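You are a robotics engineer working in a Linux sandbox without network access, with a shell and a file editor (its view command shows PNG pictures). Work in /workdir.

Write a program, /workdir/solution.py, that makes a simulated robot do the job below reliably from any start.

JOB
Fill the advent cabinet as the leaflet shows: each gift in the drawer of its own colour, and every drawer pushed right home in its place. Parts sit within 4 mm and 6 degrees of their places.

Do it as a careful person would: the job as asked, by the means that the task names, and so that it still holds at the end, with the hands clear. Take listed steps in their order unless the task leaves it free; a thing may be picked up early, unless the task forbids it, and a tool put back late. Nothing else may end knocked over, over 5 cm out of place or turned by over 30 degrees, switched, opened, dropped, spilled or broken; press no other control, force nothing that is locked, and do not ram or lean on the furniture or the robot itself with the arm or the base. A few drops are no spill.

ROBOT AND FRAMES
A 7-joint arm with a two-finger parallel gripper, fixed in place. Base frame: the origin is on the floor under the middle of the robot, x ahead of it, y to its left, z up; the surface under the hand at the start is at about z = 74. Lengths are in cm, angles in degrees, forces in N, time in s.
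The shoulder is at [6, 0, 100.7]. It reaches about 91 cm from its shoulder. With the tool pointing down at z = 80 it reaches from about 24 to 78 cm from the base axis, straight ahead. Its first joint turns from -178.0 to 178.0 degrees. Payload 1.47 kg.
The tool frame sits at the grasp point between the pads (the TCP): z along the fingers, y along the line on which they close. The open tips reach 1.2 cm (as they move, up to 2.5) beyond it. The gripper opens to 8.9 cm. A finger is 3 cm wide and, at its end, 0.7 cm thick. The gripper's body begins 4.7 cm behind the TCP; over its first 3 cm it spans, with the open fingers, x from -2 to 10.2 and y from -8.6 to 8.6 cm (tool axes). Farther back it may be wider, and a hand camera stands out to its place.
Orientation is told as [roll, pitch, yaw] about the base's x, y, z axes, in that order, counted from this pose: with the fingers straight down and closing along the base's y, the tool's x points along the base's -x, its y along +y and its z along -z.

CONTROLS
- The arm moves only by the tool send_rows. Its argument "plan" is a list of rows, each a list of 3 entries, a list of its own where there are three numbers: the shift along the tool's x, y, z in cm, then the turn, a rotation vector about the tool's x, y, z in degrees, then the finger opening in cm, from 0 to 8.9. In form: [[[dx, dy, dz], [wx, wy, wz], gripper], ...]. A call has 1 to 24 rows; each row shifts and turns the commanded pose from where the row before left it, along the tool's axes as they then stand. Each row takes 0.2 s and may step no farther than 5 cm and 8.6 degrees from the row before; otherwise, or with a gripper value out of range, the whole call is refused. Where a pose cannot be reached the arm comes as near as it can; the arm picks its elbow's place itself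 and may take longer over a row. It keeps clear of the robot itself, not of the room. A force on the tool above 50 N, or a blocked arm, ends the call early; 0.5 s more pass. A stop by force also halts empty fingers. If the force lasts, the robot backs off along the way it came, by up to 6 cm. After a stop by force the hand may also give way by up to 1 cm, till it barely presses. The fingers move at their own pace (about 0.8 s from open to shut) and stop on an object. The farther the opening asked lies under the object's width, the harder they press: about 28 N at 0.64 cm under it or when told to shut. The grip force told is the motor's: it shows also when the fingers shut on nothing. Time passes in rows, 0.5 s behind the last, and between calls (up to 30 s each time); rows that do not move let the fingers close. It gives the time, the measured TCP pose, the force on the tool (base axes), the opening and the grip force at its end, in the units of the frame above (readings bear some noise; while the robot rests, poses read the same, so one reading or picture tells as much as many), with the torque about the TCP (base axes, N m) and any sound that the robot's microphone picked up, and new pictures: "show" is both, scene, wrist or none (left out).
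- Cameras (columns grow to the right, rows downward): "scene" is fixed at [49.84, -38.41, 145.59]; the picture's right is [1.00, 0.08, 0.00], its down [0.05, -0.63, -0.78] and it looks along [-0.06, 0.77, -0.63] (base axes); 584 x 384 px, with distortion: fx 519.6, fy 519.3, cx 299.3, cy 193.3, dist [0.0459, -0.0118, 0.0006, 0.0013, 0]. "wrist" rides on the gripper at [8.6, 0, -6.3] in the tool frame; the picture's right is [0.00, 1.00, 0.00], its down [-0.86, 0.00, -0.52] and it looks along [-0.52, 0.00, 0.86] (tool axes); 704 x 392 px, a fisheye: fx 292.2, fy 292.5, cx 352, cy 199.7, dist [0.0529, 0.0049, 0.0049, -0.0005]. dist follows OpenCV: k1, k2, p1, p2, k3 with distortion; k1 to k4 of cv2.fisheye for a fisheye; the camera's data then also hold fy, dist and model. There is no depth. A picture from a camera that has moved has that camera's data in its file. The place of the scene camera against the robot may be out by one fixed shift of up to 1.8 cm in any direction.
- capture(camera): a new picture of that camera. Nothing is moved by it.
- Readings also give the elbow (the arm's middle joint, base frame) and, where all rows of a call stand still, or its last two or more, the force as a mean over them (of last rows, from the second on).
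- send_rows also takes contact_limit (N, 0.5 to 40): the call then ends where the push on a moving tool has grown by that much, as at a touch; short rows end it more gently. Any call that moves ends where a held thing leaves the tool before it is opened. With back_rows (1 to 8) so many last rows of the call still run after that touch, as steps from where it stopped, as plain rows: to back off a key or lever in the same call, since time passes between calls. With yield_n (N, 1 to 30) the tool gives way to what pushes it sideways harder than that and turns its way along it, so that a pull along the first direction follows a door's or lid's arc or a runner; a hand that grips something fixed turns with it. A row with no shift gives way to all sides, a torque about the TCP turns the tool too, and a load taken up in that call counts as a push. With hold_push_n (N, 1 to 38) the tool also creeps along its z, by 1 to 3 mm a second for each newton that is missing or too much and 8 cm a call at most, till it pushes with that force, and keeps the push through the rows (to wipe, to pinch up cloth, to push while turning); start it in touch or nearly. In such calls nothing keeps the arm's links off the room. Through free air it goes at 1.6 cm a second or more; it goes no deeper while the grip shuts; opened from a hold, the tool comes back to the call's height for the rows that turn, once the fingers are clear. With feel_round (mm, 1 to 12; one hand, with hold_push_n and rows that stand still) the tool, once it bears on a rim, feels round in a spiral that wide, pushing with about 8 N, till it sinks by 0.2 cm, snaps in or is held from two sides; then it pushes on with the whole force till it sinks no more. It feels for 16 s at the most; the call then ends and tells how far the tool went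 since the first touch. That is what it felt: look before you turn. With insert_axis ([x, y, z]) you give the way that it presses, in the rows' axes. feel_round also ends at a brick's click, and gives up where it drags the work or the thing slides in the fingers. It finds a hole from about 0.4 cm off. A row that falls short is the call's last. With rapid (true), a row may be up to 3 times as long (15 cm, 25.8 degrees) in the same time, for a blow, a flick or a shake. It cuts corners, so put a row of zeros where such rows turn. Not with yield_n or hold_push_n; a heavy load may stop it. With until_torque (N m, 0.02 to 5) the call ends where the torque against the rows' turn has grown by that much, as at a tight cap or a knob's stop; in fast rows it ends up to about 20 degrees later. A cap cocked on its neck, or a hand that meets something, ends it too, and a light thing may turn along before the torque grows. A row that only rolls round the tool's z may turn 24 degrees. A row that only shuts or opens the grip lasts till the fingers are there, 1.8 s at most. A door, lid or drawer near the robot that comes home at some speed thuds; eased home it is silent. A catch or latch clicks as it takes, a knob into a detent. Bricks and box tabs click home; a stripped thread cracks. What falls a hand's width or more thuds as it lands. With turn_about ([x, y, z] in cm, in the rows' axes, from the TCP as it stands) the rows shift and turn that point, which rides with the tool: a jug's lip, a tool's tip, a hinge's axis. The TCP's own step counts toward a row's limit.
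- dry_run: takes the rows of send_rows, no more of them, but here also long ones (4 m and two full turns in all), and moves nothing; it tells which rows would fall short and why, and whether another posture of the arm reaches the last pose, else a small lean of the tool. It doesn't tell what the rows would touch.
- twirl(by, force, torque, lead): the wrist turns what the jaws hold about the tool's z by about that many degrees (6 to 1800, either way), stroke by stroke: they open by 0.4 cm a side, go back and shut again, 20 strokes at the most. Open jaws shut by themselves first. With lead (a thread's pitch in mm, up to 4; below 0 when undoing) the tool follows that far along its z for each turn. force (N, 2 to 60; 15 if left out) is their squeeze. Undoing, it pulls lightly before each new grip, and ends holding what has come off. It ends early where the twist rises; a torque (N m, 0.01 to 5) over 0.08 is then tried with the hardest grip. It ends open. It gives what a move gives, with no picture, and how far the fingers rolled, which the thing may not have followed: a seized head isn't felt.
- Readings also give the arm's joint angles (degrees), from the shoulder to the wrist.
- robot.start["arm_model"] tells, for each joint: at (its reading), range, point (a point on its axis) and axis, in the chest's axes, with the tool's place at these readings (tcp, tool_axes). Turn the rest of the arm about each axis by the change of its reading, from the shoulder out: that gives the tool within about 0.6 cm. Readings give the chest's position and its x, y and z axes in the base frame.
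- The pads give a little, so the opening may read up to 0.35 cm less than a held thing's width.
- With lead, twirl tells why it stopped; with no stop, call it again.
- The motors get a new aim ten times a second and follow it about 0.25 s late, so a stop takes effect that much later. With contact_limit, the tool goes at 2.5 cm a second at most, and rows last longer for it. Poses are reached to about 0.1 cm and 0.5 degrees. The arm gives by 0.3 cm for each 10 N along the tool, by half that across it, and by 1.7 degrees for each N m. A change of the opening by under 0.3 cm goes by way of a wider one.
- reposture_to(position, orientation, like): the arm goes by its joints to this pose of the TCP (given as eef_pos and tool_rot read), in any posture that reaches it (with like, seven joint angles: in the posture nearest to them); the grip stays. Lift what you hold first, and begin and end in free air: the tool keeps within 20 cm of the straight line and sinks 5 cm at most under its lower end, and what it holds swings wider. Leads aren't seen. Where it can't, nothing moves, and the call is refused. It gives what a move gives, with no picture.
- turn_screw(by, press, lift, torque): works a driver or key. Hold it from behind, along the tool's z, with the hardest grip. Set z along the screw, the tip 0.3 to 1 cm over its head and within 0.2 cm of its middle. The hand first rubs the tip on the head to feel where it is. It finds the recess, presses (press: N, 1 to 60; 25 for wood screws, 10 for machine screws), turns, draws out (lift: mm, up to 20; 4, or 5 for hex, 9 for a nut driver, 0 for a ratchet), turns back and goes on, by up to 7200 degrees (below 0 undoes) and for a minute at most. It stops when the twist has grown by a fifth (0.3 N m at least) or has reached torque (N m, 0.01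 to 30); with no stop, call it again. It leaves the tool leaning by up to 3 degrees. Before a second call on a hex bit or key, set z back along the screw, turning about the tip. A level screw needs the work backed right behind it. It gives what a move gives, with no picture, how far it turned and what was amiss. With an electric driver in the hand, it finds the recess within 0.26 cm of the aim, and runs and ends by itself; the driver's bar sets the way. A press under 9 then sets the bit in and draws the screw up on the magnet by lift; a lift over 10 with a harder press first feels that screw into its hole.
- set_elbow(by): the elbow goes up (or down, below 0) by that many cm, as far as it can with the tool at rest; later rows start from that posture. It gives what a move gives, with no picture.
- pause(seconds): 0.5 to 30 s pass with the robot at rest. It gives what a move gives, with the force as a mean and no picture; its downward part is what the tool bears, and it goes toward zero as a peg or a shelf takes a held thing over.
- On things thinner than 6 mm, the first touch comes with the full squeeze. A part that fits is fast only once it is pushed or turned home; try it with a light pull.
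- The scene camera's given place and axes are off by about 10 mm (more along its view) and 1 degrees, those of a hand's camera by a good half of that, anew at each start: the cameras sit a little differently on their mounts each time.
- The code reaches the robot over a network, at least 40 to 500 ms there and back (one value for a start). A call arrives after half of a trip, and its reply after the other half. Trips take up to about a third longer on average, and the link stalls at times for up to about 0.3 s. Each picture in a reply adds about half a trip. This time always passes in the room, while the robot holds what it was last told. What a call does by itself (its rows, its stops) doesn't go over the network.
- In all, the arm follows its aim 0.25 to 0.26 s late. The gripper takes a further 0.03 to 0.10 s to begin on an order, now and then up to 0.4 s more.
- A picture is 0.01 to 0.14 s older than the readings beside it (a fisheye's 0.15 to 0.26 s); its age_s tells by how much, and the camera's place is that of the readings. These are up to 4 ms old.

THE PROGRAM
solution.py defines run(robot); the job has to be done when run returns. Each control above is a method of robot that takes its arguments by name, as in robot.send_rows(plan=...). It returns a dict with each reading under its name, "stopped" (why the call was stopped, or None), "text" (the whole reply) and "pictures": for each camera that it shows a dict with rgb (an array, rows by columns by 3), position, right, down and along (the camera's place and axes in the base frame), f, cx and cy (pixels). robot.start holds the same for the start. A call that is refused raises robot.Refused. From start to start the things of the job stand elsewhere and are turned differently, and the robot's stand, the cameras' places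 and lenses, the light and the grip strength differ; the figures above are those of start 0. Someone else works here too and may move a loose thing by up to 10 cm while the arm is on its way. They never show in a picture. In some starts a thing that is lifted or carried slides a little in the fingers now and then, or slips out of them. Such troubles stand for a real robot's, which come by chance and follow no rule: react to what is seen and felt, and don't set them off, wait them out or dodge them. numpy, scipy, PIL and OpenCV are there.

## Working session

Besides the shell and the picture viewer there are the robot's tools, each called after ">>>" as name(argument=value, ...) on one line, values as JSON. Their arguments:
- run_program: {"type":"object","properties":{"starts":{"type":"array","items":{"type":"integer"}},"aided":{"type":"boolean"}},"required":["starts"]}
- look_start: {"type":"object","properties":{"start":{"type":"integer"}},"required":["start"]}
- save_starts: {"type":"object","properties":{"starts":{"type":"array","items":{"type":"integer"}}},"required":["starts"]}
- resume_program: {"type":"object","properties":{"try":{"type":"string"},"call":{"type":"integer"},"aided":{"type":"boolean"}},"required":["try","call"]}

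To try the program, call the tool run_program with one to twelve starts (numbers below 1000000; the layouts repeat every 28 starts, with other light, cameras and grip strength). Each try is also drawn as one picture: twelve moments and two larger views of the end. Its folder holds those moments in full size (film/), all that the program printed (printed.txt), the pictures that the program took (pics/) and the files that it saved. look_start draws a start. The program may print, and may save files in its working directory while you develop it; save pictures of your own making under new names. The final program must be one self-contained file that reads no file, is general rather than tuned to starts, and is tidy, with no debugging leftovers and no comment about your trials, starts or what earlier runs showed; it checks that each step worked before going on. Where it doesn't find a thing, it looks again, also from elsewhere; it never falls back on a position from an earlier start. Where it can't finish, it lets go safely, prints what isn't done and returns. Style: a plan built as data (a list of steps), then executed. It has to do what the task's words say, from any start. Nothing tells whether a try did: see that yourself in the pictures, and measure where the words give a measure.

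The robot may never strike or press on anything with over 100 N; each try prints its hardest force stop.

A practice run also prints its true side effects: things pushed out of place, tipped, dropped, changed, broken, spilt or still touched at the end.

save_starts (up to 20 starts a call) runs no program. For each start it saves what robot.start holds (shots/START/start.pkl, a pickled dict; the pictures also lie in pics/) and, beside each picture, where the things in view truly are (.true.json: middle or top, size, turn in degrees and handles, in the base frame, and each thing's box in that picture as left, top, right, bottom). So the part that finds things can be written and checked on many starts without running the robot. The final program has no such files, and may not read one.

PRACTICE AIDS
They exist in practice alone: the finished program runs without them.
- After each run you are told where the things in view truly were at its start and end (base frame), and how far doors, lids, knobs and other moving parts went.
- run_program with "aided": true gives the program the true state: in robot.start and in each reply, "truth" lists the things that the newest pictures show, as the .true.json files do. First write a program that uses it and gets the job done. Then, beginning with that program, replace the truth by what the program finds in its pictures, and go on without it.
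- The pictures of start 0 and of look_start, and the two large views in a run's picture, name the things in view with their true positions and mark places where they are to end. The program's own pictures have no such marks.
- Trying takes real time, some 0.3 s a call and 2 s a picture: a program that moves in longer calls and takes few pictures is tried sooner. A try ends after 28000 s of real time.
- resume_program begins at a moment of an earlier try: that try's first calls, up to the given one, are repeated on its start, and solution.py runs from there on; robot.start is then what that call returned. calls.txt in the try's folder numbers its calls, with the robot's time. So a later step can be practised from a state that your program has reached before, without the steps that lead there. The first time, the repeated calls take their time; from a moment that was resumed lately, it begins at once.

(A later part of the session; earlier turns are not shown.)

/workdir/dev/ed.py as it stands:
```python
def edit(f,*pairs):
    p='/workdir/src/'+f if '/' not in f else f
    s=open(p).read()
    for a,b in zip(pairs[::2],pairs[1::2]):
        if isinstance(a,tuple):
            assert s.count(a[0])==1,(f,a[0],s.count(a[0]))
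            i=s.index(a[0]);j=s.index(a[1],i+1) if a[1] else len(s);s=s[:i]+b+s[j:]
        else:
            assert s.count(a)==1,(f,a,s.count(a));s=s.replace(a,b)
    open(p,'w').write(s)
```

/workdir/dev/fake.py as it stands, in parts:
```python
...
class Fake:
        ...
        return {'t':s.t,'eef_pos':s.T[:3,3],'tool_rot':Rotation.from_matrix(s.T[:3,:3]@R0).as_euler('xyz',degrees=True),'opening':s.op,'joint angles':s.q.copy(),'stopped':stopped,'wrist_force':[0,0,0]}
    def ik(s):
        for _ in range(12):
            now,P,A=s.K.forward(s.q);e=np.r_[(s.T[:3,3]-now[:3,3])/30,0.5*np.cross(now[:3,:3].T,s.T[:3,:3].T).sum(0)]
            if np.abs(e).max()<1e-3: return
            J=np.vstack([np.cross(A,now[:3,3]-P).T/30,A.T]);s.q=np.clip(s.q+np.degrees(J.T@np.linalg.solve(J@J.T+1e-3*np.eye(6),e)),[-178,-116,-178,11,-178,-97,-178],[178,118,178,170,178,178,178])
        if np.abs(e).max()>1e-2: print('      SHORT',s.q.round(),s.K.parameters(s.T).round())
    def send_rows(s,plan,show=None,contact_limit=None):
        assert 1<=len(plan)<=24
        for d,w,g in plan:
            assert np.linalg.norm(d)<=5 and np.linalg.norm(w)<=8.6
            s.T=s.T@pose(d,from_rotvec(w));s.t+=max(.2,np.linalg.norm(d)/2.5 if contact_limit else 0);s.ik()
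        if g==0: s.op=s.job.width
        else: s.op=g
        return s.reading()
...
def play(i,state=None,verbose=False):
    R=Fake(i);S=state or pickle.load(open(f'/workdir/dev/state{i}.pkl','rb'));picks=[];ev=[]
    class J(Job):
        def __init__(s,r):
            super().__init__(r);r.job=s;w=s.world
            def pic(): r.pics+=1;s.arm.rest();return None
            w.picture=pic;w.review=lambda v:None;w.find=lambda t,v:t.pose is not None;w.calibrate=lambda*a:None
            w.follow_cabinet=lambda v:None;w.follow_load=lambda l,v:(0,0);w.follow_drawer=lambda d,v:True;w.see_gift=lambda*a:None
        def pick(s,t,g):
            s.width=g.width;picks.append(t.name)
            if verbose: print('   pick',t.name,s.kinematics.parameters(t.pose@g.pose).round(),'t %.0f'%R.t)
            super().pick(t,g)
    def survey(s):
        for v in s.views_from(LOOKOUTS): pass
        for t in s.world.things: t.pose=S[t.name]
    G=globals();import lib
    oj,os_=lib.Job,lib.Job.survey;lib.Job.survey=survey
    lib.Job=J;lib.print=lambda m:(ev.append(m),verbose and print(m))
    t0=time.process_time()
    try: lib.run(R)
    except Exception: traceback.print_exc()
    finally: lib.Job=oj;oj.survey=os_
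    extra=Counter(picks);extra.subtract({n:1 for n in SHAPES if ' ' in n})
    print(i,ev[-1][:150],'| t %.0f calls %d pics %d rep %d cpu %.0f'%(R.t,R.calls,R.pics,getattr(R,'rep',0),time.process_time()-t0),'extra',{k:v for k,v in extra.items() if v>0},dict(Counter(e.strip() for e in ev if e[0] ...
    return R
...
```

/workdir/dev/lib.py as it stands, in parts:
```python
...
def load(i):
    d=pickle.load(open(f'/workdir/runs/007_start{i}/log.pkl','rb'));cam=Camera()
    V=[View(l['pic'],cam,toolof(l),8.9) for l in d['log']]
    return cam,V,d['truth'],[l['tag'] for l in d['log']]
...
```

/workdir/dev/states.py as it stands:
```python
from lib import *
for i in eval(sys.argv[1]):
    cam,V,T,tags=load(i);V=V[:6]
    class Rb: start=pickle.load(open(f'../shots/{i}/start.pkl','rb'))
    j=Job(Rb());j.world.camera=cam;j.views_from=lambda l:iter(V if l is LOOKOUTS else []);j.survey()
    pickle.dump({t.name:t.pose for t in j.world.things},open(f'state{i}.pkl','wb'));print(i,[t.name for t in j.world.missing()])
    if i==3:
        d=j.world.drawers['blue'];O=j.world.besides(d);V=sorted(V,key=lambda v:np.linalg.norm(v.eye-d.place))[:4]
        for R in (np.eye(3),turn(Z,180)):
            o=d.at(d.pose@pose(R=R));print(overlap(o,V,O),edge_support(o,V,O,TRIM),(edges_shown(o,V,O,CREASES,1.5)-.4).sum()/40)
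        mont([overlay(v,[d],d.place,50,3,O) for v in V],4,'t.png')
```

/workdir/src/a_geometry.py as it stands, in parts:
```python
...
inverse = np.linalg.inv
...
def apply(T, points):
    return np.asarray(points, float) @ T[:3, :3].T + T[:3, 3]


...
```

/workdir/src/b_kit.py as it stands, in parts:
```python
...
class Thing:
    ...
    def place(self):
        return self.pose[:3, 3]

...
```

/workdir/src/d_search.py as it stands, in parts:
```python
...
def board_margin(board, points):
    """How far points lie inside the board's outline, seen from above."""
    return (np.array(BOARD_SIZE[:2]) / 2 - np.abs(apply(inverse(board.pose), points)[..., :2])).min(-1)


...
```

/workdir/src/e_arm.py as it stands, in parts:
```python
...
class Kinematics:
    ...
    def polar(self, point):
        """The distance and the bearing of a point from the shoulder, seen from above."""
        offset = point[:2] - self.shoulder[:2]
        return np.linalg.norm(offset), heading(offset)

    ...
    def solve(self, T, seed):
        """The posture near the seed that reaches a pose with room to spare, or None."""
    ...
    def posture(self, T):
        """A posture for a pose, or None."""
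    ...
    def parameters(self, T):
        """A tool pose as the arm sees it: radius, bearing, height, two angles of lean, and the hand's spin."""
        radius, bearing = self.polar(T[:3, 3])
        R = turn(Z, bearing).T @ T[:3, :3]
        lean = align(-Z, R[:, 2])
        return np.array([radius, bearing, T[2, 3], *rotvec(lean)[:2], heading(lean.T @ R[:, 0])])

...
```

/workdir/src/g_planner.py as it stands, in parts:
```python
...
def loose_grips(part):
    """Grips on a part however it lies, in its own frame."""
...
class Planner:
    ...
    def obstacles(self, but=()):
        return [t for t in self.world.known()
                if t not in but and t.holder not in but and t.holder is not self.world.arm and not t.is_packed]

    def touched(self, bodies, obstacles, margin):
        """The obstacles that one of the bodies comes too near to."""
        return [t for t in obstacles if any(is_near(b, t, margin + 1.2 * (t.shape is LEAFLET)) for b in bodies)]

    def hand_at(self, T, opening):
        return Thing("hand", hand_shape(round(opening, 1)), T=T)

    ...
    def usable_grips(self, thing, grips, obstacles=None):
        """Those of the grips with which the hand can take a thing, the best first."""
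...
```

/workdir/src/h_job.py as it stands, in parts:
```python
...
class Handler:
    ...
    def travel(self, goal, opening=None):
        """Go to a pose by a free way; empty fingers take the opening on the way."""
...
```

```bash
        return unit(up * (1, 1, 0))
    return np.eye(3)[np.abs(up).argmax()] * np.sign(up[np.abs(up).argmax()])


def anywhere(*_):
    return True


class Planner:''',
'''Grip = namedtuple''','''# The space that parts are kept out of where the cabinet is to stand.
CABINET_ROOM = Shape([box(both(15), (-2, 16), (0, 12))], 2.0)

Grip = namedtuple''')
E
sed -i 's/overlap(p.at(pose((\*xy,76))),\[v\],O)\[2\]/overlap(p.at(pose((*xy,76))),[v],O).seen/' t2.py
(timeout 560 python fake.py [2,0,1,3,4,5,6] > a.txt 2>&1 & timeout 560 python fake.py [7,8,9,10,11,12] > b.txt 2>&1; wait); cat a.txt b.txt | cut -c1-600
```

```text
      SHORT [ 178.    5. -126.  153.  -27.    0.   36.] [ 46.  56.  86.  -6. -29. -11.]
      SHORT [ 178.  -20. -108.  133.  -44.   30.    5.] [ 50.  70.  86.  -3. -17.  28.]
      SHORT [ 178.  -26. -106.  130.  -49.   36.    3.] [ 50.  72.  86.  -3. -15.  33.]
      SHORT [ 178.  -32. -103.  127.  -54.   43.    2.] [ 51.  73.  86.  -3. -14.  37.]
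      SHORT [ 178.  -39. -100.  124.  -59.   49.   -1.] [ 51.  75.  86.  -2. -13.  41.]
      SHORT [178. -46. -98. 122. -63.  56.  -4.] [ 52.  77.  86.  -2. -11.  46.]
      SHORT [178. -52. -95. 119. -66.  62.  -7.] [ 52.  78.  86.  -2. -10.  50.]
      SHORT [178. -56. -94. 118. -68.  67. -11.] [53. 80. 86. -2. -8. 54.]
      SHORT [178. -60. -92. 116. -69.  71. -15.] [53. 81. 86. -1. -7. 59.]
      SHORT [178. -62. -92. 115. -69.  74. -19.] [54. 83. 86. -1. -6. 63.]
      SHORT [178. -63. -91. 114. -69.  76. -24.] [54. 85. 86. -1. -4. 67.]
      SHORT [178. -63. -91. 113. -68.  78. -28.] [55. 86. 86. -1. -3. 72.]
      SHORT [178. -64. -91. 112. -67.  79. -33.] [55. 88. 86. -0. -1. 76.]
      SHORT [178. -64. -91. 111. -66.  80. -37.] [56. 89. 86.  0. -0. 80.]
2 The cabinet is filled. | t 854 calls 448 pics 62 rep 9 cpu 47 extra {'cabinet': 1, 'green drawer': 1, 'yellow drawer': 1, 'blue drawer': 1, 'pink gift': 1, 'teal gift': 1, 'purple drawer': 1, 'purple gift': 1} {}
0 Not done: put the pink gift into its drawer; slide the pink drawer into its cell; push the pink drawer home | t 735 calls 386 pics 61 rep 9 cpu 49 extra {'teal gift': 1, 'cabinet': 1, 'red drawer': 1, 'green drawer': 1, 'blue drawer': 1, 'teal drawer': 1} {'there is no free way': 8}
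      SHORT [  51.   80.   16.   12.  138.  -75. -116.] [ 66.  42.  85. -22. -20. -48.]
      SHORT [  42.   75.   54.   29.   98.  -79. -107.] [ 68.  44.  85. -22. -19. -49.]
      SHORT [  60.   89.   58.   11.   91.  -85. -121.] [ 70.  45.  85. -23. -19. -51.]
      SHORT [ 178. -116.  178.   11.  178.  -97.  -60.] [ 73.  46.  85. -24. -18. -53.]
      SHORT [ 178. -116.  178.   11.  178.  -97.  178.] [ 75.  47.  85. -25. -17. -55.]
      SHORT [ 178. -116.  178.   11.  178.  -97.  178.] [ 75.  47.  85. -25. -17. -55.]
      SHORT [ 178. -116.  178.   11.  178.  -97.  178.] [ 75.  47.  85. -25. -17. -55.]
      SHORT [ 178. -116.  178.   11.  178.  -97.  178.] [ 75.  47.  84. -25. -17. -55.]
      SHORT [ 178. -116.  178.   11.  178.  -97.  178.] [ 75.  47.  84. -24. -17. -55.]
      SHORT [ 178. -116.  178.   11.  178.  -97.  178.] [ 75.  47.  83. -24. -17. -55.]
      SHORT [ 178. -116.  178.   11.  178.  -97.  178.] [ 75.  47.  83. -24. -17. -55.]
      SHORT [ 178. -116.  178.   11.  178.  -97.  178.] [ 75.  46.  83. -24. -17. -54.]
      SHORT [ 178. -116.  178.   11.  178.  -97.  178.] [ 75.  46.  82. -24. -17. -54.]
      SHORT [ 178. -116.  178.   11.  178.  -97.  178.] [ 75.  46.  82. -24. -17. -54.]
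      SHORT [ 178. -116.  178.   11.  178.  -97.  178.] [ 75.  46.  81. -24. -18. -54.]
      SHORT [ 178. -116.  178.   11.  178.  -97.  178.] [ 76.  46.  81. -24. -18. -54.]
      SHORT [ 178. -116.  178.   11.  178.  -97.  178.] [ 76.  46.  80. -24. -18. -54.]
      SHORT [ 178. -116.  178.   11.  178.  -97.  178.] [ 76.  46.  80. -24. -18. -54.]
      SHORT [ 178. -116.  178.   11.  178.  -97.  178.] [ 76.  46.  79. -24. -18. -54.]
      SHORT [ 178. -116.  178.   11.  178.  -97.  178.] [ 76.  46.  79. -24. -18. -54.]
      SHORT [ 178. -116.  178.   11.  178.  -97.  178.] [ 76.  46.  79. -24. -18. -54.]
      SHORT [ 178. -116.  178.   11.  178.  -97.  178.] [ 76.  46.  78. -24. -18. -54.]
      SHORT [ 178. -116.  178.   11.  178.  -97.  178.] [ 76.  46.  78. -24. -18. -54.]
      SHORT [ 178. -116.  178.   11.  178.  -97.  178.] [ 76.  46.  78. -24. -18. -54.]
      SHORT [ 178. -116.  178.   11.  178.  -97.  178.] [ 76.  46.  78. -24. -18. -54.]
      SHORT [ 178. -116.  178.   11.  178.  -97.  178.] [ 76.  46.  78. -24. -18. -54.]
      SHORT [ 178. -116.  178.   11.  178.  -97.  178.] [ 76.  46.  78. -24. -18. -54.]
      SHORT [ 178. -116.  178.   11.  178.  -97.  178.] [ 76.  46.  79. -24. -18. -54.]
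      SHORT [ 178. -116.  178.   11.  178.  -97.  178.] [ 76.  46.  79. -24. -18. -54.]
      SHORT [ 178. -116.  178.   11.  178.  -97.  178.] [ 76.  46.  80. -24. -18. -54.]
      SHORT [ 178. -116.  178.   11.  178.  -97.  178.] [ 76.  46.  81. -24. -18. -54.]
      SHORT [ 178. -116.  178.   11.  178.  -97.  178.] [ 76.  46.  83. -24. -18. -54.]
      SHORT [ 178. -116.  178.   11.  178.  -97.  178.] [ 74.  46.  83. -22. -19. -49.]
      SHORT [ 178. -116.  178.   11.  178.  -97.  178.] [ 73.  46.  83. -20. -20. -45.]
      SHORT [ 178. -116.  178.   11.  178.  -97.  178.] [ 71.  46.  83. -18. -21. -40.]
      SHORT [ 178. -116.  178.   11.  178.  -97.  178.] [ 69.  47.  83. -16. -22. -36.]
      SHORT [ 178. -116.  178.   11.  178.  -97.  178.] [ 68.  47.  83. -14. -23. -31.]
      SHORT [ 178. -116.  178.   11.  178.  -97.  178.] [ 66.  47.  83. -12. -24. -27.]
      SHORT [ 178. -116.  178.   11.  178.  -97.  178.] [ 64.  47.  83. -10. -25. -22.]
      SHORT [ 178. -116.  178.   11.  178.  -97.  178.] [ 63.  47.  83.  -8. -26. -18.]
      SHORT [ 178. -116.  178.   11.  178.  -97.  178.] [ 61.  48.  83.  -6. -27. -13.]
      SHORT [ 178. -116.  178.   11.  178.  -97.  178.] [ 59.  48.  83.  -4. -28.  -9.]
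      SHORT [ 178. -116.  178.   11.  178.  -97.  178.] [ 58.  48.  83.  -2. -29.  -4.]
      SHORT [ 178. -116.  178.   11.  178.  -97.  178.] [ 56.  48.  83.  -0. -30.  -0.]
      SHORT [ 178. -116.  178.   11.  178.  -97.  178.] [ 56.  48.  82.  -0. -30.  -0.]
      SHORT [ 178. -116.  178.   11.  178.  -97.  178.] [ 56.  48.  82.  -0. -30.  -0.]
      SHORT [ 178. -116.  178.   11.  178.  -97.  178.] [ 56.  48.  81.  -0. -30.  -0.]
      SHORT [ 178. -116.  178.   11.  178.  -97.  178.] [ 56.  48.  81.  -0. -30.  -0.]
      SHORT [ 178. -116.  178.   11.  178.  -97.  178.] [ 57.  48.  80.  -0. -30.  -0.]
      SHORT [ 178. -116.  178.   11.  178.  -97.  178.] [ 57.  48.  80.  -0. -30.  -0.]
      SHORT [ 178. -116.  178.   11.  178.  -97.  178.] [ 57.  48.  80.  -0. -30.  -0.]
      SHORT [ 178. -116.  178.   11.  178.  -97.  178.] [ 57.  48.  79.  -0. -30.  -0.]
      SHORT [ 178. -116.  178.   11.  178.  -97.  178.] [ 57.  48.  79.  -0. -30.  -0.]
      SHORT [ 178. -116.  178.   11.  178.  -97.  178.] [ 57.  48.  79.  -0. -30.  -0.]
      SHORT [ 178. -116.  178.   11.  178.  -97.  178.] [ 57.  48.  79.  -0. -30.  -0.]
      SHORT [ 178. -116.  178.   11.  178.  -97.  178.] [ 57.  48.  79.  -0. -30.  -0.]
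      SHORT [ 178. -116.  178.   11.  178.  -97.  178.] [ 57.  48.  79.  -0. -30.  -0.]
      SHORT [ 178. -116.  178.   11.  178.  -97.  178.] [ 57.  48.  79.  -0. -30.  -0.]
      SHORT [ 178. -116.  178.   11.  178.  -97.  178.] [ 57.  48.  80.  -0. -30.  -0.]
      SHORT [ 178. -116.  178.   11.  178.  -97.  178.] [ 56.  48.  82.  -0. -30.  -0.]
      SHORT [ 178. -116.  178.   11.  178.  -97.  178.] [ 56.  48.  84.  -0. -30.  -0.]
      SHORT [ 178. -116.  178.   11.  178.  -97.  178.] [ 55.  48.  86.  -0. -30.  -0.]
      SHORT [ 178. -116.  178.   11.  178.  -97.  178.] [ 57.  49.  86.  -0. -25.  -2.]
      SHORT [ 178. -116.  178.   11.  178.  -97.  178.] [ 58.  50.  86.  -0. -20.  -5.]
      SHORT [ 178. -116.  178.   11.  178.  -97.  178.] [ 60.  51.  86.  -0. -15.  -7.]
      SHORT [ 178. -116.  178.   11.  178.  -97.  178.] [ 62.  51.  86.  -0. -10.  -9.]
      SHORT [ 178. -116.  178.   11.  178.  -97.  178.] [ 63.  52.  86.  -0.  -5. -11.]
      SHORT [ 178. -116.  178.   11.  178.  -97.  178.] [ 65.  53.  86.  -0.  -0. -14.]
      SHORT [ 178. -116.  178.   11.  178.  -97.  178.] [ 65.  53.  85.  -0.  -0. -14.]
      SHORT [ 178. -116.  178.   11.  178.  -97.  178.] [ 65.  53.  88.  -0.  -0. -14.]
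      SHORT [ 178. -116.  178.   11.  178.  -97.  178.] [ 65.  53.  92.  -0.  -0. -14.]
      SHORT [ 178. -116.  178.   11.  178.  -97.  178.] [ 65.  53.  95.  -0.  -0. -14.]
      SHORT [ 178. -116.  178.   11.  178.  -97.  178.] [ 65.  53.  99.  -0.  -0. -14.]
      SHORT [ 178. -116.  178.   11.  178.  -97.  178.] [ 65.  53. 102.  -0.  -0. -14.]
      SHORT [ 178. -116.  178.   11.  178.  -97.  178.] [ 65.  53.  99.  -0.  -0. -14.]
      SHORT [ 178. -116.  178.   11.  178.  -97.  178.] [ 65.  53.  95.  -0.  -0. -14.]
      SHORT [ 178. -116.  178.   11.  178.  -97.  178.] [ 65.  53.  92.  -0.  -0. -14.]
      SHORT [ 178. -116.  178.   11.  178.  -97.  178.] [ 65.  53.  88.  -0.  -0. -14.]
      SHORT [ 178. -116.  178.   11.  178.  -97.  178.] [ 65.  53.  85.  -0.  -0. -14.]
      SHORT [ 178. -116.  178.   11.  178.  -97.  178.] [ 65.  53.  85.  -0.  -0. -14.]
      SHORT [ 178. -116.  178.   11.  178.  -97.  178.] [ 65.  53.  85.  -0.  -0. -14.]
      SHORT [ 178. -116.  178.   11.  178.  -97.  178.] [ 65.  53.  84.  -0.  -0. -14.]
      SHORT [ 178. -116.  178.   11.  178.  -97.  178.] [ 65.  53.  84.  -0.  -0. -14.]
      SHORT [ 178. -116.  178.   11.  178.  -97.  178.] [ 65.  53.  83.  -0.  -0. -14.]
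      SHORT [ 178. -116.  178.   11.  178.  -97.  178.] [ 65.  53.  83.  -0.  -0. -14.]
      SHORT [ 178. -116.  178.   11.  178.  -97.  178.] [ 65.  53.  82.  -0.  -0. -14.]
      SHORT [ 178. -116.  178.   11.  178.  -97.  178.] [ 65.  53.  82.  -0.  -0. -14.]
      SHORT [ 178. -116.  178.   11.  178.  -97.  178.] [ 65.  53.  81.  -0.  -0. -14.]
      SHORT [ 178. -116.  178.   11.  178.  -97.  178.] [ 65.  53.  81.  -0.  -0. -14.]
      SHORT [ 178. -116.  178.   11.  178.  -97.  178.] [ 65.  53.  80.  -0.  -0. -14.]
      SHORT [ 178. -116.  178.   11.  178.  -97.  178.] [ 65.  53.  80.  -0.  -0. -14.]
      SHORT [ 178. -116.  178.   11.  178.  -97.  178.] [ 65.  53.  80.  -0.  -0. -14.]
      SHORT [ 178. -116.  178.   11.  178.  -97.  178.] [ 65.  53.  79.  -0.  -0. -14.]
      SHORT [ 178. -116.  178.   11.  178.  -97.  178.] [ 65.  53.  79.  -0.  -0. -14.]
      SHORT [ 178. -116.  178.   11.  178.  -97.  178.] [ 65.  53.  78.  -0.  -0. -14.]
      SHORT [ 178. -116.  178.   11.  178.  -97.  178.] [ 65.  53.  78.  -0.  -0. -14.]
      SHORT [ 178. -116.  178.   11.  178.  -97.  178.] [ 65.  53.  78.  -0.  -0. -14.]
      SHORT [ 178. -116.  178.   11.  178.  -97.  178.] [ 65.  53.  78.  -0.  -0. -14.]
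      SHORT [ 178. -116.  178.   11.  178.  -97.  178.] [ 65.  53.  78.  -0.  -0. -14.]
      SHORT [ 178. -116.  178.   11.  178.  -97.  178.] [ 65.  53.  78.  -0.  -0. -14.]
      SHORT [ 178. -116.  178.   11.  178.  -97.  178.] [ 65.  53.  78.  -0.  -0. -14.]
      SHORT [ 178. -116.  178.   11.  178.  -97.  178.] [ 65.  53.  78.  -0.  -0. -14.]
      SHORT [ 178. -116.  178.   11.  178.  -97.  178.] [ 65.  53.  79.  -0.  -0. -14.]
      SHORT [ 178. -116.  178.   11.  178.  -97.  178.] [ 65.  53.  80.  -0.  -0. -14.]
      SHORT [ 178. -116.  178.   11.  178.  -97.  178.] [ 65.  53.  82.  -0.  -0. -14.]
      SHORT [ 178. -116.  178.   11.  178.  -97.  178.] [ 65.  53.  84.  -0.  -0. -14.]
      SHORT [ 178. -116.  178.   11.  178.  -97.  178.] [ 64.  52.  84.   0.   0. -21.]
      SHORT [ 178. -116.  178.   11.  178.  -97.  178.] [ 63.  52.  84.   0.   0. -28.]
      SHORT [ 178. -116.  178.   11.  178.  -97.  178.] [ 63.  52.  84.   0.   0. -35.]
      SHORT [ 178. -116.  178.   11.  178.  -97.  178.] [ 62.  51.  84.   0.   0. -41.]
      SHORT [ 178. -116.  178.   11.  178.  -97.  178.] [ 61.  51.  84.   0.   0. -48.]
      SHORT [ 178. -116.  178.   11.  178.  -97.  178.] [ 61.  50.  84.   0.   0. -55.]
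      SHORT [ 178. -116.  178.   11.  178.  -97.  178.] [ 60.  50.  84.   0.   0. -62.]
      SHORT [ 178. -116.  178.   11.  178.  -97.  178.] [ 59.  50.  84.   0.   0. -69.]
      SHORT [ 178. -116.  178.   11.  178.  -97.  178.] [ 59.  49.  84.   0.   0. -76.]
      SHORT [ 178. -116.  178.   11.  178.  -97.  178.] [ 58.  49.  84.   0.   0. -83.]
      SHORT [ 178. -116.  178.   11.  178.  -97.  178.] [ 57.  48.  84.   0.   0. -90.]
      SHORT [ 178. -116.  178.   11.  178.  -97.  178.] [ 57.  48.  86.  -0.   0. -90.]
      SHORT [ 178. -116.  178.   11.  178.  -97.  178.] [ 57.  48.  87.  -0.   0. -90.]
      SHORT [ 178. -116.  178.   11.  178.  -97.  178.] [ 57.  48.  87.  -0.   0. -90.]
      SHORT [ 178. -116.  178.   11.  178.  -97.  178.] [ 57.  48.  87.  -0.   0. -90.]
      SHORT [ 178. -116.  178.   11.  178.  -97.  178.] [ 57.  48.  86.  -0.   0. -90.]
      SHORT [ 178. -116.  178.   11.  178.  -97.  178.] [ 57.  48.  85.  -0.   0. -90.]
      SHORT [ 178. -116.  178.   11.  178.  -97.  178.] [ 57.  48.  83.  -0.   0. -90.]
      SHORT [ 178. -116.  178.   11.  178.  -97.  178.] [ 57.  48.  83.  -0.   0. -90.]
      SHORT [ 178. -116.  178.   11.  178.  -97.  178.] [ 57.  48.  83.  -0.   0. -90.]
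      SHORT [ 178. -116.  178.   11.  178.  -97.  178.] [ 57.  48.  82.  -0.   0. -90.]
      SHORT [ 178. -116.  178.   11.  178.  -97.  178.] [ 57.  48.  82.  -0.   0. -90.]
      SHORT [ 178. -116.  178.   11.  178.  -97.  178.] [ 57.  48.  81.  -0.   0. -90.]
      SHORT [ 178. -116.  178.   11.  178.  -97.  178.] [ 57.  48.  81.  -0.   0. -90.]
      SHORT [ 178. -116.  178.   11.  178.  -97.  178.] [ 57.  48.  81.  -0.   0. -90.]
      SHORT [ 178. -116.  178.   11.  178.  -97.  178.] [ 57.  48.  81.  -0.   0. -90.]
      SHORT [ 178. -116.  178.   11.  178.  -97.  178.] [ 57.  48.  81.  -0.   0. -90.]
      SHORT [ 178. -116.  178.   11.  178.  -97.  178.] [ 57.  48.  80.  -0.   0. -90.]
      SHORT [ 178. -116.  178.   11.  178.  -97.  178.] [ 57.  48.  80.  -0.   0. -90.]
      SHORT [ 178. -116.  178.   11.  178.  -97.  178.] [ 57.  48.  80.  -0.   0. -90.]
      SHORT [ 178. -116.  178.   11.  178.  -97.  178.] [ 57.  48.  81.  -0.   0. -90.]
      SHORT [ 178. -116.  178.   11.  178.  -97.  178.] [ 57.  48.  83.  -0.   0. -90.]
      SHORT [ 178. -116.  178.   11.  178.  -97.  178.] [ 57.  48.  84.  -0.   0. -90.]
      SHORT [ 178. -116.  178.   11.  178.  -97.  178.] [ 57.  48.  85.  -0.   0. -90.]
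      SHORT [ 178. -116.  178.   11.  178.  -97.  178.] [ 57.  48.  86.  -0.   0. -90.]
      SHORT [ 178. -116.  178.   11.  178.  -97.  178.] [ 57.  48.  87.  -0.   0. -90.]
      SHORT [ 178. -116.  178.   11.  178.  -97.  178.] [ 57.  48.  87.  -0.  -2. -84.]
      SHORT [ 178. -116.  178.   11.  178.  -97.  178.] [ 57.  48.  87.  -0.  -4. -79.]
      SHORT [ 178. -116.  178.   11.  178.  -97.  178.] [ 56.  48.  87.  -0.  -6. -73.]
      SHORT [ 178. -116.  178.   11.  178.  -97.  178.] [ 56.  48.  87.  -0.  -7. -68.]
      SHORT [ 178. -116.  178.   11.  178.  -97.  178.] [ 56.  48.  87.  -0.  -9. -62.]
      SHORT [ 178. -116.  178.   11.  178.  -97.  178.] [ 55.  48.  87.  -0. -11. -56.]
      SHORT [ 178. -116.  178.   11.  178.  -97.  178.] [ 55.  48.  87.  -0. -13. -51.]
      SHORT [ 178. -116.  178.   11.  178.  -97.  178.] [ 55.  48.  87.  -0. -15. -45.]
      SHORT [ 178. -116.  178.   11.  178.  -97.  178.] [ 54.  48.  87.  -0. -17. -39.]
      SHORT [ 178. -116.  178.   11.  178.  -97.  178.] [ 54.  48.  87.  -0. -19. -34.]
< truncated lines 169-226 >
...178.] [ 50.  27.  82. -14. -27. -27.]
      SHORT [ 178. -116.  178.   11.  178.  -97.  178.] [ 50.  27.  82. -14. -27. -27.]
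      SHORT [ 178. -116.  178.   11.  178.  -97.  178.] [ 51.  27.  82. -13. -27. -27.]
      SHORT [ 178. -116.  178.   11.  178.  -97.  178.] [ 51.  27.  82. -13. -27. -27.]
      SHORT [ 178. -116.  178.   11.  178.  -97.  178.] [ 51.  26.  82. -13. -27. -26.]
      SHORT [ 178. -116.  178.   11.  178.  -97.  178.] [ 51.  26.  82. -13. -27. -26.]
      SHORT [ 178. -116.  178.   11.  178.  -97.  178.] [ 51.  26.  82. -13. -27. -26.]
      SHORT [ 178. -116.  178.   11.  178.  -97.  178.] [ 52.  26.  82. -13. -27. -26.]
      SHORT [ 178. -116.  178.   11.  178.  -97.  178.] [ 52.  26.  82. -13. -27. -26.]
      SHORT [ 178. -116.  178.   11.  178.  -97.  178.] [ 52.  26.  82. -13. -27. -26.]
      SHORT [ 178. -116.  178.   11.  178.  -97.  178.] [ 52.  26.  82. -13. -27. -26.]
      SHORT [ 178. -116.  178.   11.  178.  -97.  178.] [ 53.  26.  82. -13. -27. -26.]
      SHORT [ 178. -116.  178.   11.  178.  -97.  178.] [ 53.  26.  82. -13. -27. -26.]
      SHORT [ 178. -116.  178.   11.  178.  -97.  178.] [ 53.  26.  82. -13. -27. -26.]
      SHORT [ 178. -116.  178.   11.  178.  -97.  178.] [ 52.  26.  82. -13. -27. -26.]
      SHORT [ 178. -116.  178.   11.  178.  -97.  178.] [ 51.  27.  82. -13. -27. -27.]
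      SHORT [ 178. -116.  178.   11.  178.  -97.  178.] [ 50.  27.  82. -14. -27. -27.]
      SHORT [ 178. -116.  178.   11.  178.  -97.  178.] [ 50.  27.  82. -14. -27. -27.]
      SHORT [ 178. -116.  178.   11.  178.  -97.  178.] [ 50.  27.  82. -14. -27. -27.]
      SHORT [ 178. -116.  178.   11.  178.  -97.  178.] [ 50.  27.  82. -14. -27. -27.]
      SHORT [ 178. -116.  178.   11.  178.  -97.  178.] [ 50.  27.  82. -14. -27. -27.]
      SHORT [ 178. -116.  178.   11.  178.  -97.  178.] [ 50.  27.  82. -14. -27. -27.]
      SHORT [ 178. -116.  178.   11.  178.  -97.  178.] [ 51.  27.  82. -13. -27. -27.]
      SHORT [ 178. -116.  178.   11.  178.  -97.  178.] [ 51.  27.  82. -13. -27. -27.]
      SHORT [ 178. -116.  178.   11.  178.  -97.  178.] [ 51.  26.  82. -13. -27. -26.]
      SHORT [ 178. -116.  178.   11.  178.  -97.  178.] [ 51.  26.  82. -13. -27. -26.]
      SHORT [ 178. -116.  178.   11.  178.  -97.  178.] [ 52.  26.  82. -13. -27. -26.]
      SHORT [ 178. -116.  178.   11.  178.  -97.  178.] [ 52.  26.  82. -13. -27. -26.]
      SHORT [ 178. -116.  178.   11.  178.  -97.  178.] [ 52.  26.  82. -13. -27. -26.]
      SHORT [ 178. -116.  178.   11.  178.  -97.  178.] [ 52.  26.  82. -13. -27. -26.]
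      SHORT [ 178. -116.  178.   11.  178.  -97.  178.] [ 52.  26.  82. -13. -27. -26.]
      SHORT [ 178. -116.  178.   11.  178.  -97.  178.] [ 52.  26.  82. -13. -27. -26.]
      SHORT [ 178. -116.  178.   11.  178.  -97.  178.] [ 53.  26.  82. -13. -27. -26.]
      SHORT [ 178. -116.  178.   11.  178.  -97.  178.] [ 53.  26.  82. -13. -27. -26.]
      SHORT [ 178. -116.  178.   11.  178.  -97.  178.] [ 53.  26.  82. -13. -27. -26.]
      SHORT [ 178. -116.  178.   11.  178.  -97.  178.] [ 53.  26.  82. -13. -27. -26.]
      SHORT [ 178. -116.  178.   11.  178.  -97.  178.] [ 53.  26.  82. -13. -27. -26.]
      SHORT [ 178. -116.  178.   11.  178.  -97.  178.] [ 53.  25.  82. -13. -27. -25.]
      SHORT [ 178. -116.  178.   11.  178.  -97.  178.] [ 53.  25.  82. -13. -27. -25.]
      SHORT [ 178. -116.  178.   11.  178.  -97.  178.] [ 53.  25.  82. -13. -27. -25.]
      SHORT [ 178. -116.  178.   11.  178.  -97.  178.] [ 52.  26.  82. -13. -27. -26.]
      SHORT [ 178. -116.  178.   11.  178.  -97.  178.] [ 51.  26.  82. -13. -27. -26.]
      SHORT [ 178. -116.  178.   11.  178.  -97.  178.] [ 50.  27.  82. -14. -27. -27.]
      SHORT [ 178. -116.  178.   11.  178.  -97.  178.] [ 48.  28.  82. -14. -26. -28.]
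      SHORT [ 178. -116.  178.   11.  178.  -97.  178.] [ 47.  29.  82. -15. -26. -29.]
      SHORT [ 178. -116.  178.   11.  178.  -97.  178.] [ 47.  29.  82. -15. -26. -29.]
      SHORT [ 178. -116.  178.   11.  178.  -97.  178.] [ 47.  29.  84. -15. -26. -29.]
      SHORT [ 178. -116.  178.   11.  178.  -97.  178.] [ 47.  29.  87. -15. -26. -29.]
      SHORT [ 178. -116.  178.   11.  178.  -97.  178.] [ 47.  29.  89. -15. -26. -29.]
      SHORT [ 178. -116.  178.   11.  178.  -97.  178.] [ 47.  29.  92. -15. -26. -29.]
      SHORT [ 178. -116.  178.   11.  178.  -97.  178.] [ 47.  28.  92. -14. -25. -33.]
      SHORT [ 178. -116.  178.   11.  178.  -97.  178.] [ 47.  26.  92. -13. -23. -38.]
      SHORT [ 178. -116.  178.   11.  178.  -97.  178.] [ 48.  25.  92. -12. -22. -42.]
      SHORT [ 178. -116.  178.   11.  178.  -97.  178.] [ 48.  23.  92. -12. -21. -46.]
      SHORT [ 178. -116.  178.   11.  178.  -97.  178.] [ 49.  22.  92. -11. -19. -50.]
      SHORT [ 178. -116.  178.   11.  178.  -97.  178.] [ 49.  21.  92. -10. -18. -54.]
      SHORT [ 178. -116.  178.   11.  178.  -97.  178.] [ 49.  19.  92.  -9. -17. -58.]
      SHORT [ 178. -116.  178.   11.  178.  -97.  178.] [ 50.  18.  92.  -8. -15. -63.]
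      SHORT [ 178. -116.  178.   11.  178.  -97.  178.] [ 50.  16.  92.  -8. -14. -67.]
      SHORT [ 178. -116.  178.   11.  178.  -97.  178.] [ 51.  15.  92.  -7. -12. -71.]
      SHORT [ 178. -116.  178.   11.  178.  -97.  178.] [ 51.  13.  92.  -6. -11. -75.]
      SHORT [ 178. -116.  178.   11.  178.  -97.  178.] [ 51.  12.  92.  -5. -10. -79.]
      SHORT [ 177. -116.  178.   11.  178.  -97.  178.] [ 52.  10.  92.  -5.  -8. -83.]
      SHORT [ 176. -116.  178.   11.  178.  -97.  178.] [ 52.   9.  92.  -4.  -7. -88.]
      SHORT [ 175. -116.  178.   11.  178.  -97.  178.] [ 53.   8.  92.  -3.  -6. -92.]
      SHORT [ 174. -116.  178.   11.  178.  -97.  178.] [ 53.   6.  92.  -2.  -4. -96.]
      SHORT [ 174. -116.  178.   11.  178.  -97.  178.] [  54.    5.   92.   -2.   -3. -100.]
      SHORT [ 173. -116.  178.   11.  178.  -97.  178.] [  54.    3.   92.   -1.   -1. -104.]
      SHORT [ 172. -116.  178.   11.  178.  -97.  178.] [  54.    2.   92.   -0.   -0. -108.]
      SHORT [178. -56. 172.  48. 178. -88. 178.] [  54.    2.   90.   -0.   -0. -108.]
      SHORT [178. -47. 170.  71. 178. -88. 178.] [  54.    2.   88.   -0.   -0. -108.]
      SHORT [178. -82. 170.  11. 178. -97. 178.] [  54.    2.   86.   -0.   -0. -108.]
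1 Not done: put the red gift into its drawer; slide the red drawer into its cell; push the red drawer home | t 830 calls 439 pics 67 rep 7 cpu 112 extra {'cabinet': 1, 'pink drawer': 1, 'green drawer': 1, 'green gift': 1, 'yellow drawer': 1, 'blue drawer': 1, 'teal drawer': 1, 'purple drawer': 1, 'purple gift': 1} {"the red gift can't be gripped as it lies": 8}
3 The cabinet is filled. | t 910 calls 480 pics 63 rep 10 cpu 41 extra {'red gift': 1, 'cabinet': 1, 'green drawer': 1, 'green gift': 1, 'yellow drawer': 1, 'yellow gift': 1, 'blue drawer': 1, 'pink drawer': 1, 'teal drawer': 1, 'teal gift': 1, 'orange gift': 1} {}
4 Not done: put the red gift into its drawer; slide the red drawer into its cell; push the red drawer home | t 749 calls 406 pics 63 rep 5 cpu 44 extra {'green gift': 1, 'yellow drawer': 1, 'blue drawer': 1, 'pink drawer': 1, 'pink gift': 1, 'orange drawer': 1, 'orange gift': 1} {'there is no free way': 8}
5 The cabinet is filled. | t 834 calls 443 pics 61 rep 10 cpu 27 extra {'red drawer': 1, 'green gift': 1, 'cabinet': 1, 'yellow gift': 1, 'blue drawer': 1, 'teal drawer': 1, 'purple gift': 1} {}
      SHORT [ 178.   10. -108.  150.  -15.    9.   46.] [ 46.  69.  86. -11. -25. -28.]
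      SHORT [ 178.   12. -106.  149.    2.   13.   37.] [ 45.  70.  86.  -9. -22. -32.]
      SHORT [ 178.   14. -104.  148.   12.   17.   33.] [ 45.  71.  86.  -8. -19. -37.]
      SHORT [ 178.   16. -103.  146.   18.   22.   33.] [ 44.  71.  86.  -7. -17. -42.]
      SHORT [ 178.   29. -110.  129.   30.   65.   46.] [ 42.  77.  94.   0.  -0. -71.]
6 Not done: put the orange gift into its drawer; slide the orange drawer into its cell; push the orange drawer home | t 780 calls 421 pics 66 rep 7 cpu 70 extra {'red drawer': 1, 'cabinet': 1, 'pink drawer': 1, 'red gift': 1, 'green drawer': 1, 'teal drawer': 1, 'teal gift': 1} {"the orange gift can't be gripped as it lies": 8}
      SHORT [ 18.  -5.  40. 159.  41.  -5. -27.] [ 42.  48.  85.  -2. -30.  -3.]
7 Not done: check the cabinet | t 899 calls 476 pics 72 rep 9 cpu 52 extra {'purple drawer': 1, 'cabinet': 1, 'green drawer': 1, 'yellow drawer': 1, 'blue gift': 1, 'pink drawer': 1, 'teal drawer': 1, 'orange drawer': 1} {'there is no free way': 9}
      SHORT [  50.   48.  -54.   73. -130.  -65.  178.] [ 57.  25.  91.   4. -15. -32.]
      SHORT [  52.   58.  -67.   68. -118.  -75.  178.] [ 57.  25.  91.   4. -14. -37.]
      SHORT [  50.   68.  -81.   61. -104.  -85.  178.] [ 58.  24.  91.   3. -12. -42.]
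      SHORT [ 45.  74. -90.  51. -94. -92. 178.] [ 59.  24.  91.   3. -11. -47.]
      SHORT [ 36.  76. -92.  34. -90. -95. 178.] [ 60.  23.  91.   2.  -9. -53.]
      SHORT [ 26.  77. -92.  14. -88. -96. 178.] [ 61.  22.  91.   2.  -8. -58.]
      SHORT [ 40.  78. -95.  43. -90. -97. 178.] [ 61.  22.  91.   2.  -6. -63.]
      SHORT [ 55.  79. -98.  75. -94. -97. 178.] [ 62.  21.  91.   1.  -5. -68.]
      SHORT [-178.   71.  -78.   11.  -76.  -97.  178.] [ 63.  21.  91.   1.  -3. -73.]
      SHORT [178. -38. 178.  78. 178. -72. 178.] [ 64.  20.  91.   0.  -2. -79.]
      SHORT [178. -24. 171. 106. 178. -60. 178.] [ 64.  20.  91.   0.  -0. -84.]
      SHORT [178. -23. 171. 113. 178. -59. 178.] [ 64.  20.  89.   0.   0. -84.]
      SHORT [178. -27. 175. 108. 178. -60. 178.] [ 64.  20.  86.   0.   0. -84.]
8 The cabinet is filled. | t 850 calls 448 pics 62 rep 6 cpu 33 extra {'cabinet': 1, 'red drawer': 1, 'yellow drawer': 1, 'pink drawer': 1, 'teal drawer': 1, 'orange gift': 1, 'purple drawer': 1, 'purple gift': 1} {}
      SHORT [  56.   82.   -4.   11. -175.  -95.  178.] [61. 57. 91.  1. -9.  1.]
      SHORT [  63.   53.  -14.   45. -166.  -78.  173.] [63. 59. 91.  1. -6.  1.]
      SHORT [  37.  110.  -51.   11. -121.  -97.  178.] [65. 61. 91.  1. -4. -0.]
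      SHORT [ 73.  78. -91.  19. -92. -89. 172.] [66. 63. 91.  0. -2. -1.]
      SHORT [ 178. -116.  -61.  150.  -56.  -97.  -25.] [68. 65. 91.  0.  0. -1.]
      SHORT [178. -73. -88.  85. -74.  94.  39.] [68. 65. 89.  0.  0. -1.]
      SHORT [178. -75. -90.  82. -75.  92.  37.] [68. 65. 87.  0.  0. -1.]
      SHORT [178. -77. -91.  80. -77.  91.  37.] [68. 65. 85.  0.  0. -1.]
9 Not done: put the orange gift into its drawer; slide the orange drawer into its cell; push the orange drawer home | t 701 calls 374 pics 60 rep 7 cpu 59 extra {'red gift': 1, 'green gift': 1, 'blue drawer': 1, 'pink drawer': 1} {"the orange gift can't be gripped as it lies": 8}
      SHORT [ 178.  -11. -142.  152.    9.  -10.  -19.] [ 47.  37.  82.   4. -30.   8.]
      SHORT [ 178.  -11. -142.  152.   11.  -10.  -20.] [ 47.  37.  82.   4. -30.   8.]
      SHORT [ 178.  -11. -143.  150.   15.  -10.  -24.] [ 48.  38.  82.   4. -30.   8.]
      SHORT [ 178.  -12. -144.  149.   19.  -10.  -27.] [ 49.  38.  82.   4. -30.   7.]
      SHORT [ 178.  -12. -146.  148.   22.   -9.  -29.] [ 49.  38.  82.   4. -30.   7.]
      SHORT [ 178.  -13. -147.  148.   23.   -9.  -30.] [ 50.  38.  82.   4. -30.   7.]
      SHORT [ 178.  -13. -148.  147.   24.   -9.  -30.] [ 50.  38.  82.   4. -30.   7.]
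      SHORT [ 178.  -13. -149.  147.   24.   -9.  -30.] [ 50.  38.  82.   4. -30.   7.]
      SHORT [ 178.  -13. -149.  147.   24.   -9.  -30.] [ 51.  38.  82.   4. -30.   7.]
      SHORT [ 178.  -13. -149.  147.   23.   -9.  -30.] [ 51.  38.  82.   4. -30.   7.]
      SHORT [ 178.  -13. -150.  147.   23.   -9.  -30.] [ 51.  38.  82.   4. -30.   7.]
      SHORT [ 178.  -13. -150.  147.   23.   -9.  -29.] [ 51.  38.  82.   4. -30.   7.]
      SHORT [ 178.  -13. -151.  146.   22.   -9.  -29.] [ 51.  38.  82.   4. -30.   7.]
      SHORT [ 178.  -13. -151.  146.   22.   -9.  -28.] [ 51.  38.  82.   4. -30.   7.]
      SHORT [ 178.  -13. -152.  146.   21.   -9.  -28.] [ 51.  38.  82.   4. -30.   7.]
      SHORT [ 178.  -13. -152.  146.   21.   -9.  -27.] [ 52.  38.  82.   4. -30.   7.]
      SHORT [ 178.  -13. -153.  146.   20.   -9.  -27.] [ 52.  38.  82.   4. -30.   7.]
      SHORT [ 178.  -13. -153.  146.   20.   -9.  -26.] [ 52.  38.  82.   4. -30.   7.]
      SHORT [ 178.  -13. -154.  146.   19.   -9.  -25.] [ 52.  38.  82.   4. -30.   7.]
      SHORT [ 178.  -13. -155.  146.   18.   -9.  -25.] [ 53.  38.  82.   4. -30.   7.]
      SHORT [ 178.  -13. -155.  146.   18.   -9.  -24.] [ 53.  38.  82.   4. -30.   7.]
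      SHORT [ 178.  -13. -156.  146.   18.   -9.  -23.] [ 53.  38.  82.   4. -30.   7.]
      SHORT [ 178.  -13. -156.  146.   17.   -9.  -23.] [ 53.  38.  82.   4. -30.   7.]
      SHORT [ 178.  -13. -156.  146.   18.   -9.  -23.] [ 54.  38.  82.   4. -30.   7.]
      SHORT [ 178.  -12. -155.  147.   19.   -9.  -24.] [ 54.  38.  82.   4. -30.   7.]
      SHORT [ 178.  -10. -150.  151.   27.  -11.  -31.] [ 54.  38.  82.   3. -30.   7.]
      SHORT [ 178.  -34. -126.  116.  106.  -26. -120.] [ 54.  38.  82.   3. -30.   7.]
      SHORT [ 178.  -32. -116.  120.  111.  -45.  -97.] [ 48.  40.  85.  -8. -22. -17.]
      SHORT [ 178.  -37. -112.  118.  107.  -53.  -90.] [ 48.  40.  85. -11. -21. -22.]
      SHORT [ 178.  -43. -109.  116.  103.  -61.  -84.] [ 48.  41.  85. -13. -19. -27.]
      SHORT [ 178.  -50. -106.  114.   99.  -69.  -78.] [ 48.  41.  85. -16. -18. -32.]
      SHORT [ 178.  -57. -103.  112.   95.  -78.  -73.] [ 48.  42.  85. -18. -16. -37.]
      SHORT [ 178.  -63. -100.  110.   91.  -86.  -68.] [ 48.  42.  85. -21. -15. -41.]
      SHORT [178. -69. -97. 108.  87. -94. -64.] [ 48.  43.  85. -23. -13. -46.]
      SHORT [178. -72. -97. 106.  85. -97. -59.] [ 48.  43.  85. -25. -12. -51.]
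      SHORT [178. -71. -99. 105.  87. -97. -54.] [ 48.  44.  85. -28. -10. -56.]
      SHORT [ 178.  -70. -101.  104.   88.  -97.  -49.] [ 48.  44.  85. -30.  -9. -61.]
      SHORT [ 178.  -70. -103.  102.   89.  -97.  -44.] [ 48.  44.  85. -33.  -7. -66.]
      SHORT [ 178.  -69. -105.  101.   90.  -97.  -39.] [ 48.  45.  85. -35.  -6. -71.]
      SHORT [ 178.  -69. -107.  100.   91.  -97.  -33.] [ 48.  45.  85. -38.  -4. -76.]
      SHORT [ 178.  -69. -109.   99.   91.  -97.  -28.] [ 48.  46.  85. -40.  -3. -81.]
      SHORT [ 178.  -70. -110.   99.   92.  -97.  -22.] [ 48.  46.  85. -43.  -1. -86.]
      SHORT [ 178.  -70. -112.   98.   93.  -97.  -16.] [ 48.  47.  85. -45.   0. -90.]
10 The cabinet is filled. | t 787 calls 416 pics 58 rep 5 cpu 26 extra {'green drawer': 1, 'green gift': 2, 'yellow drawer': 1, 'blue drawer': 1, 'orange gift': 1} {}
11 Not done: put the red gift into its drawer; slide the red drawer into its cell; push the red drawer home | t 757 calls 407 pics 63 rep 5 cpu 45 extra {'purple drawer': 1, 'cabinet': 1, 'green drawer': 1, 'yellow drawer': 1, 'blue drawer': 1, 'pink gift': 1, 'teal drawer': 1, 'purple gift': 1} {'there is no free way': 8}
```

```bash
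cd /workdir/dev && export OMP_NUM_THREADS=1 OPENBLAS_NUM_THREADS=1
python - <<'E'
from ed import edit
edit('/workdir/dev/fake.py',
('    def ik(s):','    def send_rows'),'''    def ik(s):
        q=s.K.solve(s.T,s.q)
        if q is None: q=s.K.posture(s.T)
        if q is None: s.worst.append(s.K.parameters(s.T).round())
        else: s.q=q
''',
"'extra',{k:v for k,v in extra.items() if v>0}","'short',len(R.worst),R.worst[:1],'extra',sum(v for v in extra.values() if v>0)",
"    def survey(s):","""        def travel(s,goal,opening=None):
            try: super().travel(goal,opening)
            except Setback:
                K=s.kinematics;P=s.planner;ob=P.obstacles([s.load] if s.load else []);op=s.grip.width if s.load else opening
                m='      noway %s -> %s load %s post %s touch %s %s'%(K.parameters(s.arm.pose).round(),K.parameters(goal).round(),s.load and s.load.name,K.posture(goal),[t.name for t in P.touched([P.hand_at(goal,max(op,s.arm.opening))],ob,.1)],[f.name for f in traceback.extract_stack()[-4:-1]])
                if not said: print(m);said.append(m)
                raise
        def reach_for(s,t,choose):
            try: return super().reach_for(t,choose)
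            except Setback as e:
                if not said and 'gripped' in str(e):
                    P=s.planner;said.append(1)
                    print('      nogrip',t.name,np.round(s.kinematics.polar(t.place)),'z %.1f tilt %.0f margin %.1f'%(t.place[2],t.tilt,board_margin(s.world.board,t.place)),'leaf',apply(inverse(s.world.leaflet.pose),t.place),'cab',apply(inverse(s.world.cabinet.pose),t.place),[len(list(P.usable_grips(t,loose_grips(t),ob))) for ob in ([],[s.world.leaflet],[s.world.cabinet],None)])
                raise
    said=[]
    def survey(s):""")
E
(timeout 560 python fake.py [0,1,4,11] > a.txt 2>&1 & timeout 560 python fake.py [6,7,9,12] > b.txt 2>&1; wait); cat a.txt b.txt | cut -c1-330 | head -30
```

```text
      noway [ 45.  64.  86. -10. -28. -19.] -> [ 70.  62.  85.   0.   0. -55.] load None post [61.74 58.07 -0.   48.75 -0.01 73.17 54.63] touch [] ['pack', 'reach_for', 'reach_for']
0 Not done: put the pink gift into its drawer; slide the pink drawer into its cell; push the pink drawer home | t 714 calls 377 pics 61 rep 0 cpu 48 short 0 [] extra 6 {'there is no free way': 8}
      nogrip red gift [ 29. -18.] z 75.5 tilt 28 margin -1.0 leaf [ -6.61 -38.74   1.47] cab [ 28.85 -22.5    0.57] [10, 10, 10, 10]
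1 Not done: put the red gift into its drawer; slide the red drawer into its cell; push the red drawer home | t 810 calls 430 pics 67 rep 0 cpu 117 short 0 [] extra 9 {"the red gift can't be gripped as it lies": 8}
      noway [  46.   55.  103.  -25.    4. -100.] -> [ 72.  63.  84. -15.  -3. -80.] load None post [ 67.38  61.74  -0.06  44.33 -15.56  73.13  89.22] touch ['cabinet'] ['relocate', 'reach_for', 'reach_for']
4 Not done: put the red gift into its drawer; slide the red drawer into its cell; push the red drawer home | t 733 calls 399 pics 63 rep 0 cpu 37 short 0 [] extra 7 {'there is no free way': 8}
      noway [ 55.  62.  94. -13. -43. -17.] -> [ 38.  57.  85.  -9. -33.  17.] load None post [ 29.27 -13.43  17.5  158.73 -99.59  -0.8   74.18] touch [] ['relocate', 'reach_for', 'reach_for']
11 Not done: put the red gift into its drawer; slide the red drawer into its cell; push the red drawer home | t 745 calls 402 pics 63 rep 0 cpu 32 short 0 [] extra 8 {'there is no free way': 8}
      nogrip orange gift [30. 51.] z 75.6 tilt 23 margin -1.0 leaf [-35.41 -33.15   1.6 ] cab [ 12.27 -22.46   0.7 ] [6, 6, 6, 6]
6 Not done: put the orange gift into its drawer; slide the orange drawer into its cell; push the orange drawer home | t 761 calls 412 pics 66 rep 0 cpu 86 short 0 [] extra 7 {"the orange gift can't be gripped as it lies": 8}
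      noway [ 58.  50.  96.   0.   0. -95.] -> [ 43.  52.  94.  -5. -45.  -7.] load None post None touch [] ['stand_cabinet', 'move_cabinet', 'see_cabinet']
7 Not done: check the cabinet | t 878 calls 467 pics 72 rep 0 cpu 44 short 0 [] extra 8 {'there is no free way': 9}
      nogrip orange gift [30. 52.] z 75.7 tilt 27 margin -0.8 leaf [-66.31 -19.45   1.65] cab [-17.63 -21.91   0.76] [5, 5, 5, 5]
9 Not done: put the orange gift into its drawer; slide the orange drawer into its cell; push the orange drawer home | t 685 calls 367 pics 60 rep 0 cpu 54 short 0 [] extra 4 {"the orange gift can't be gripped as it lies": 8}
```

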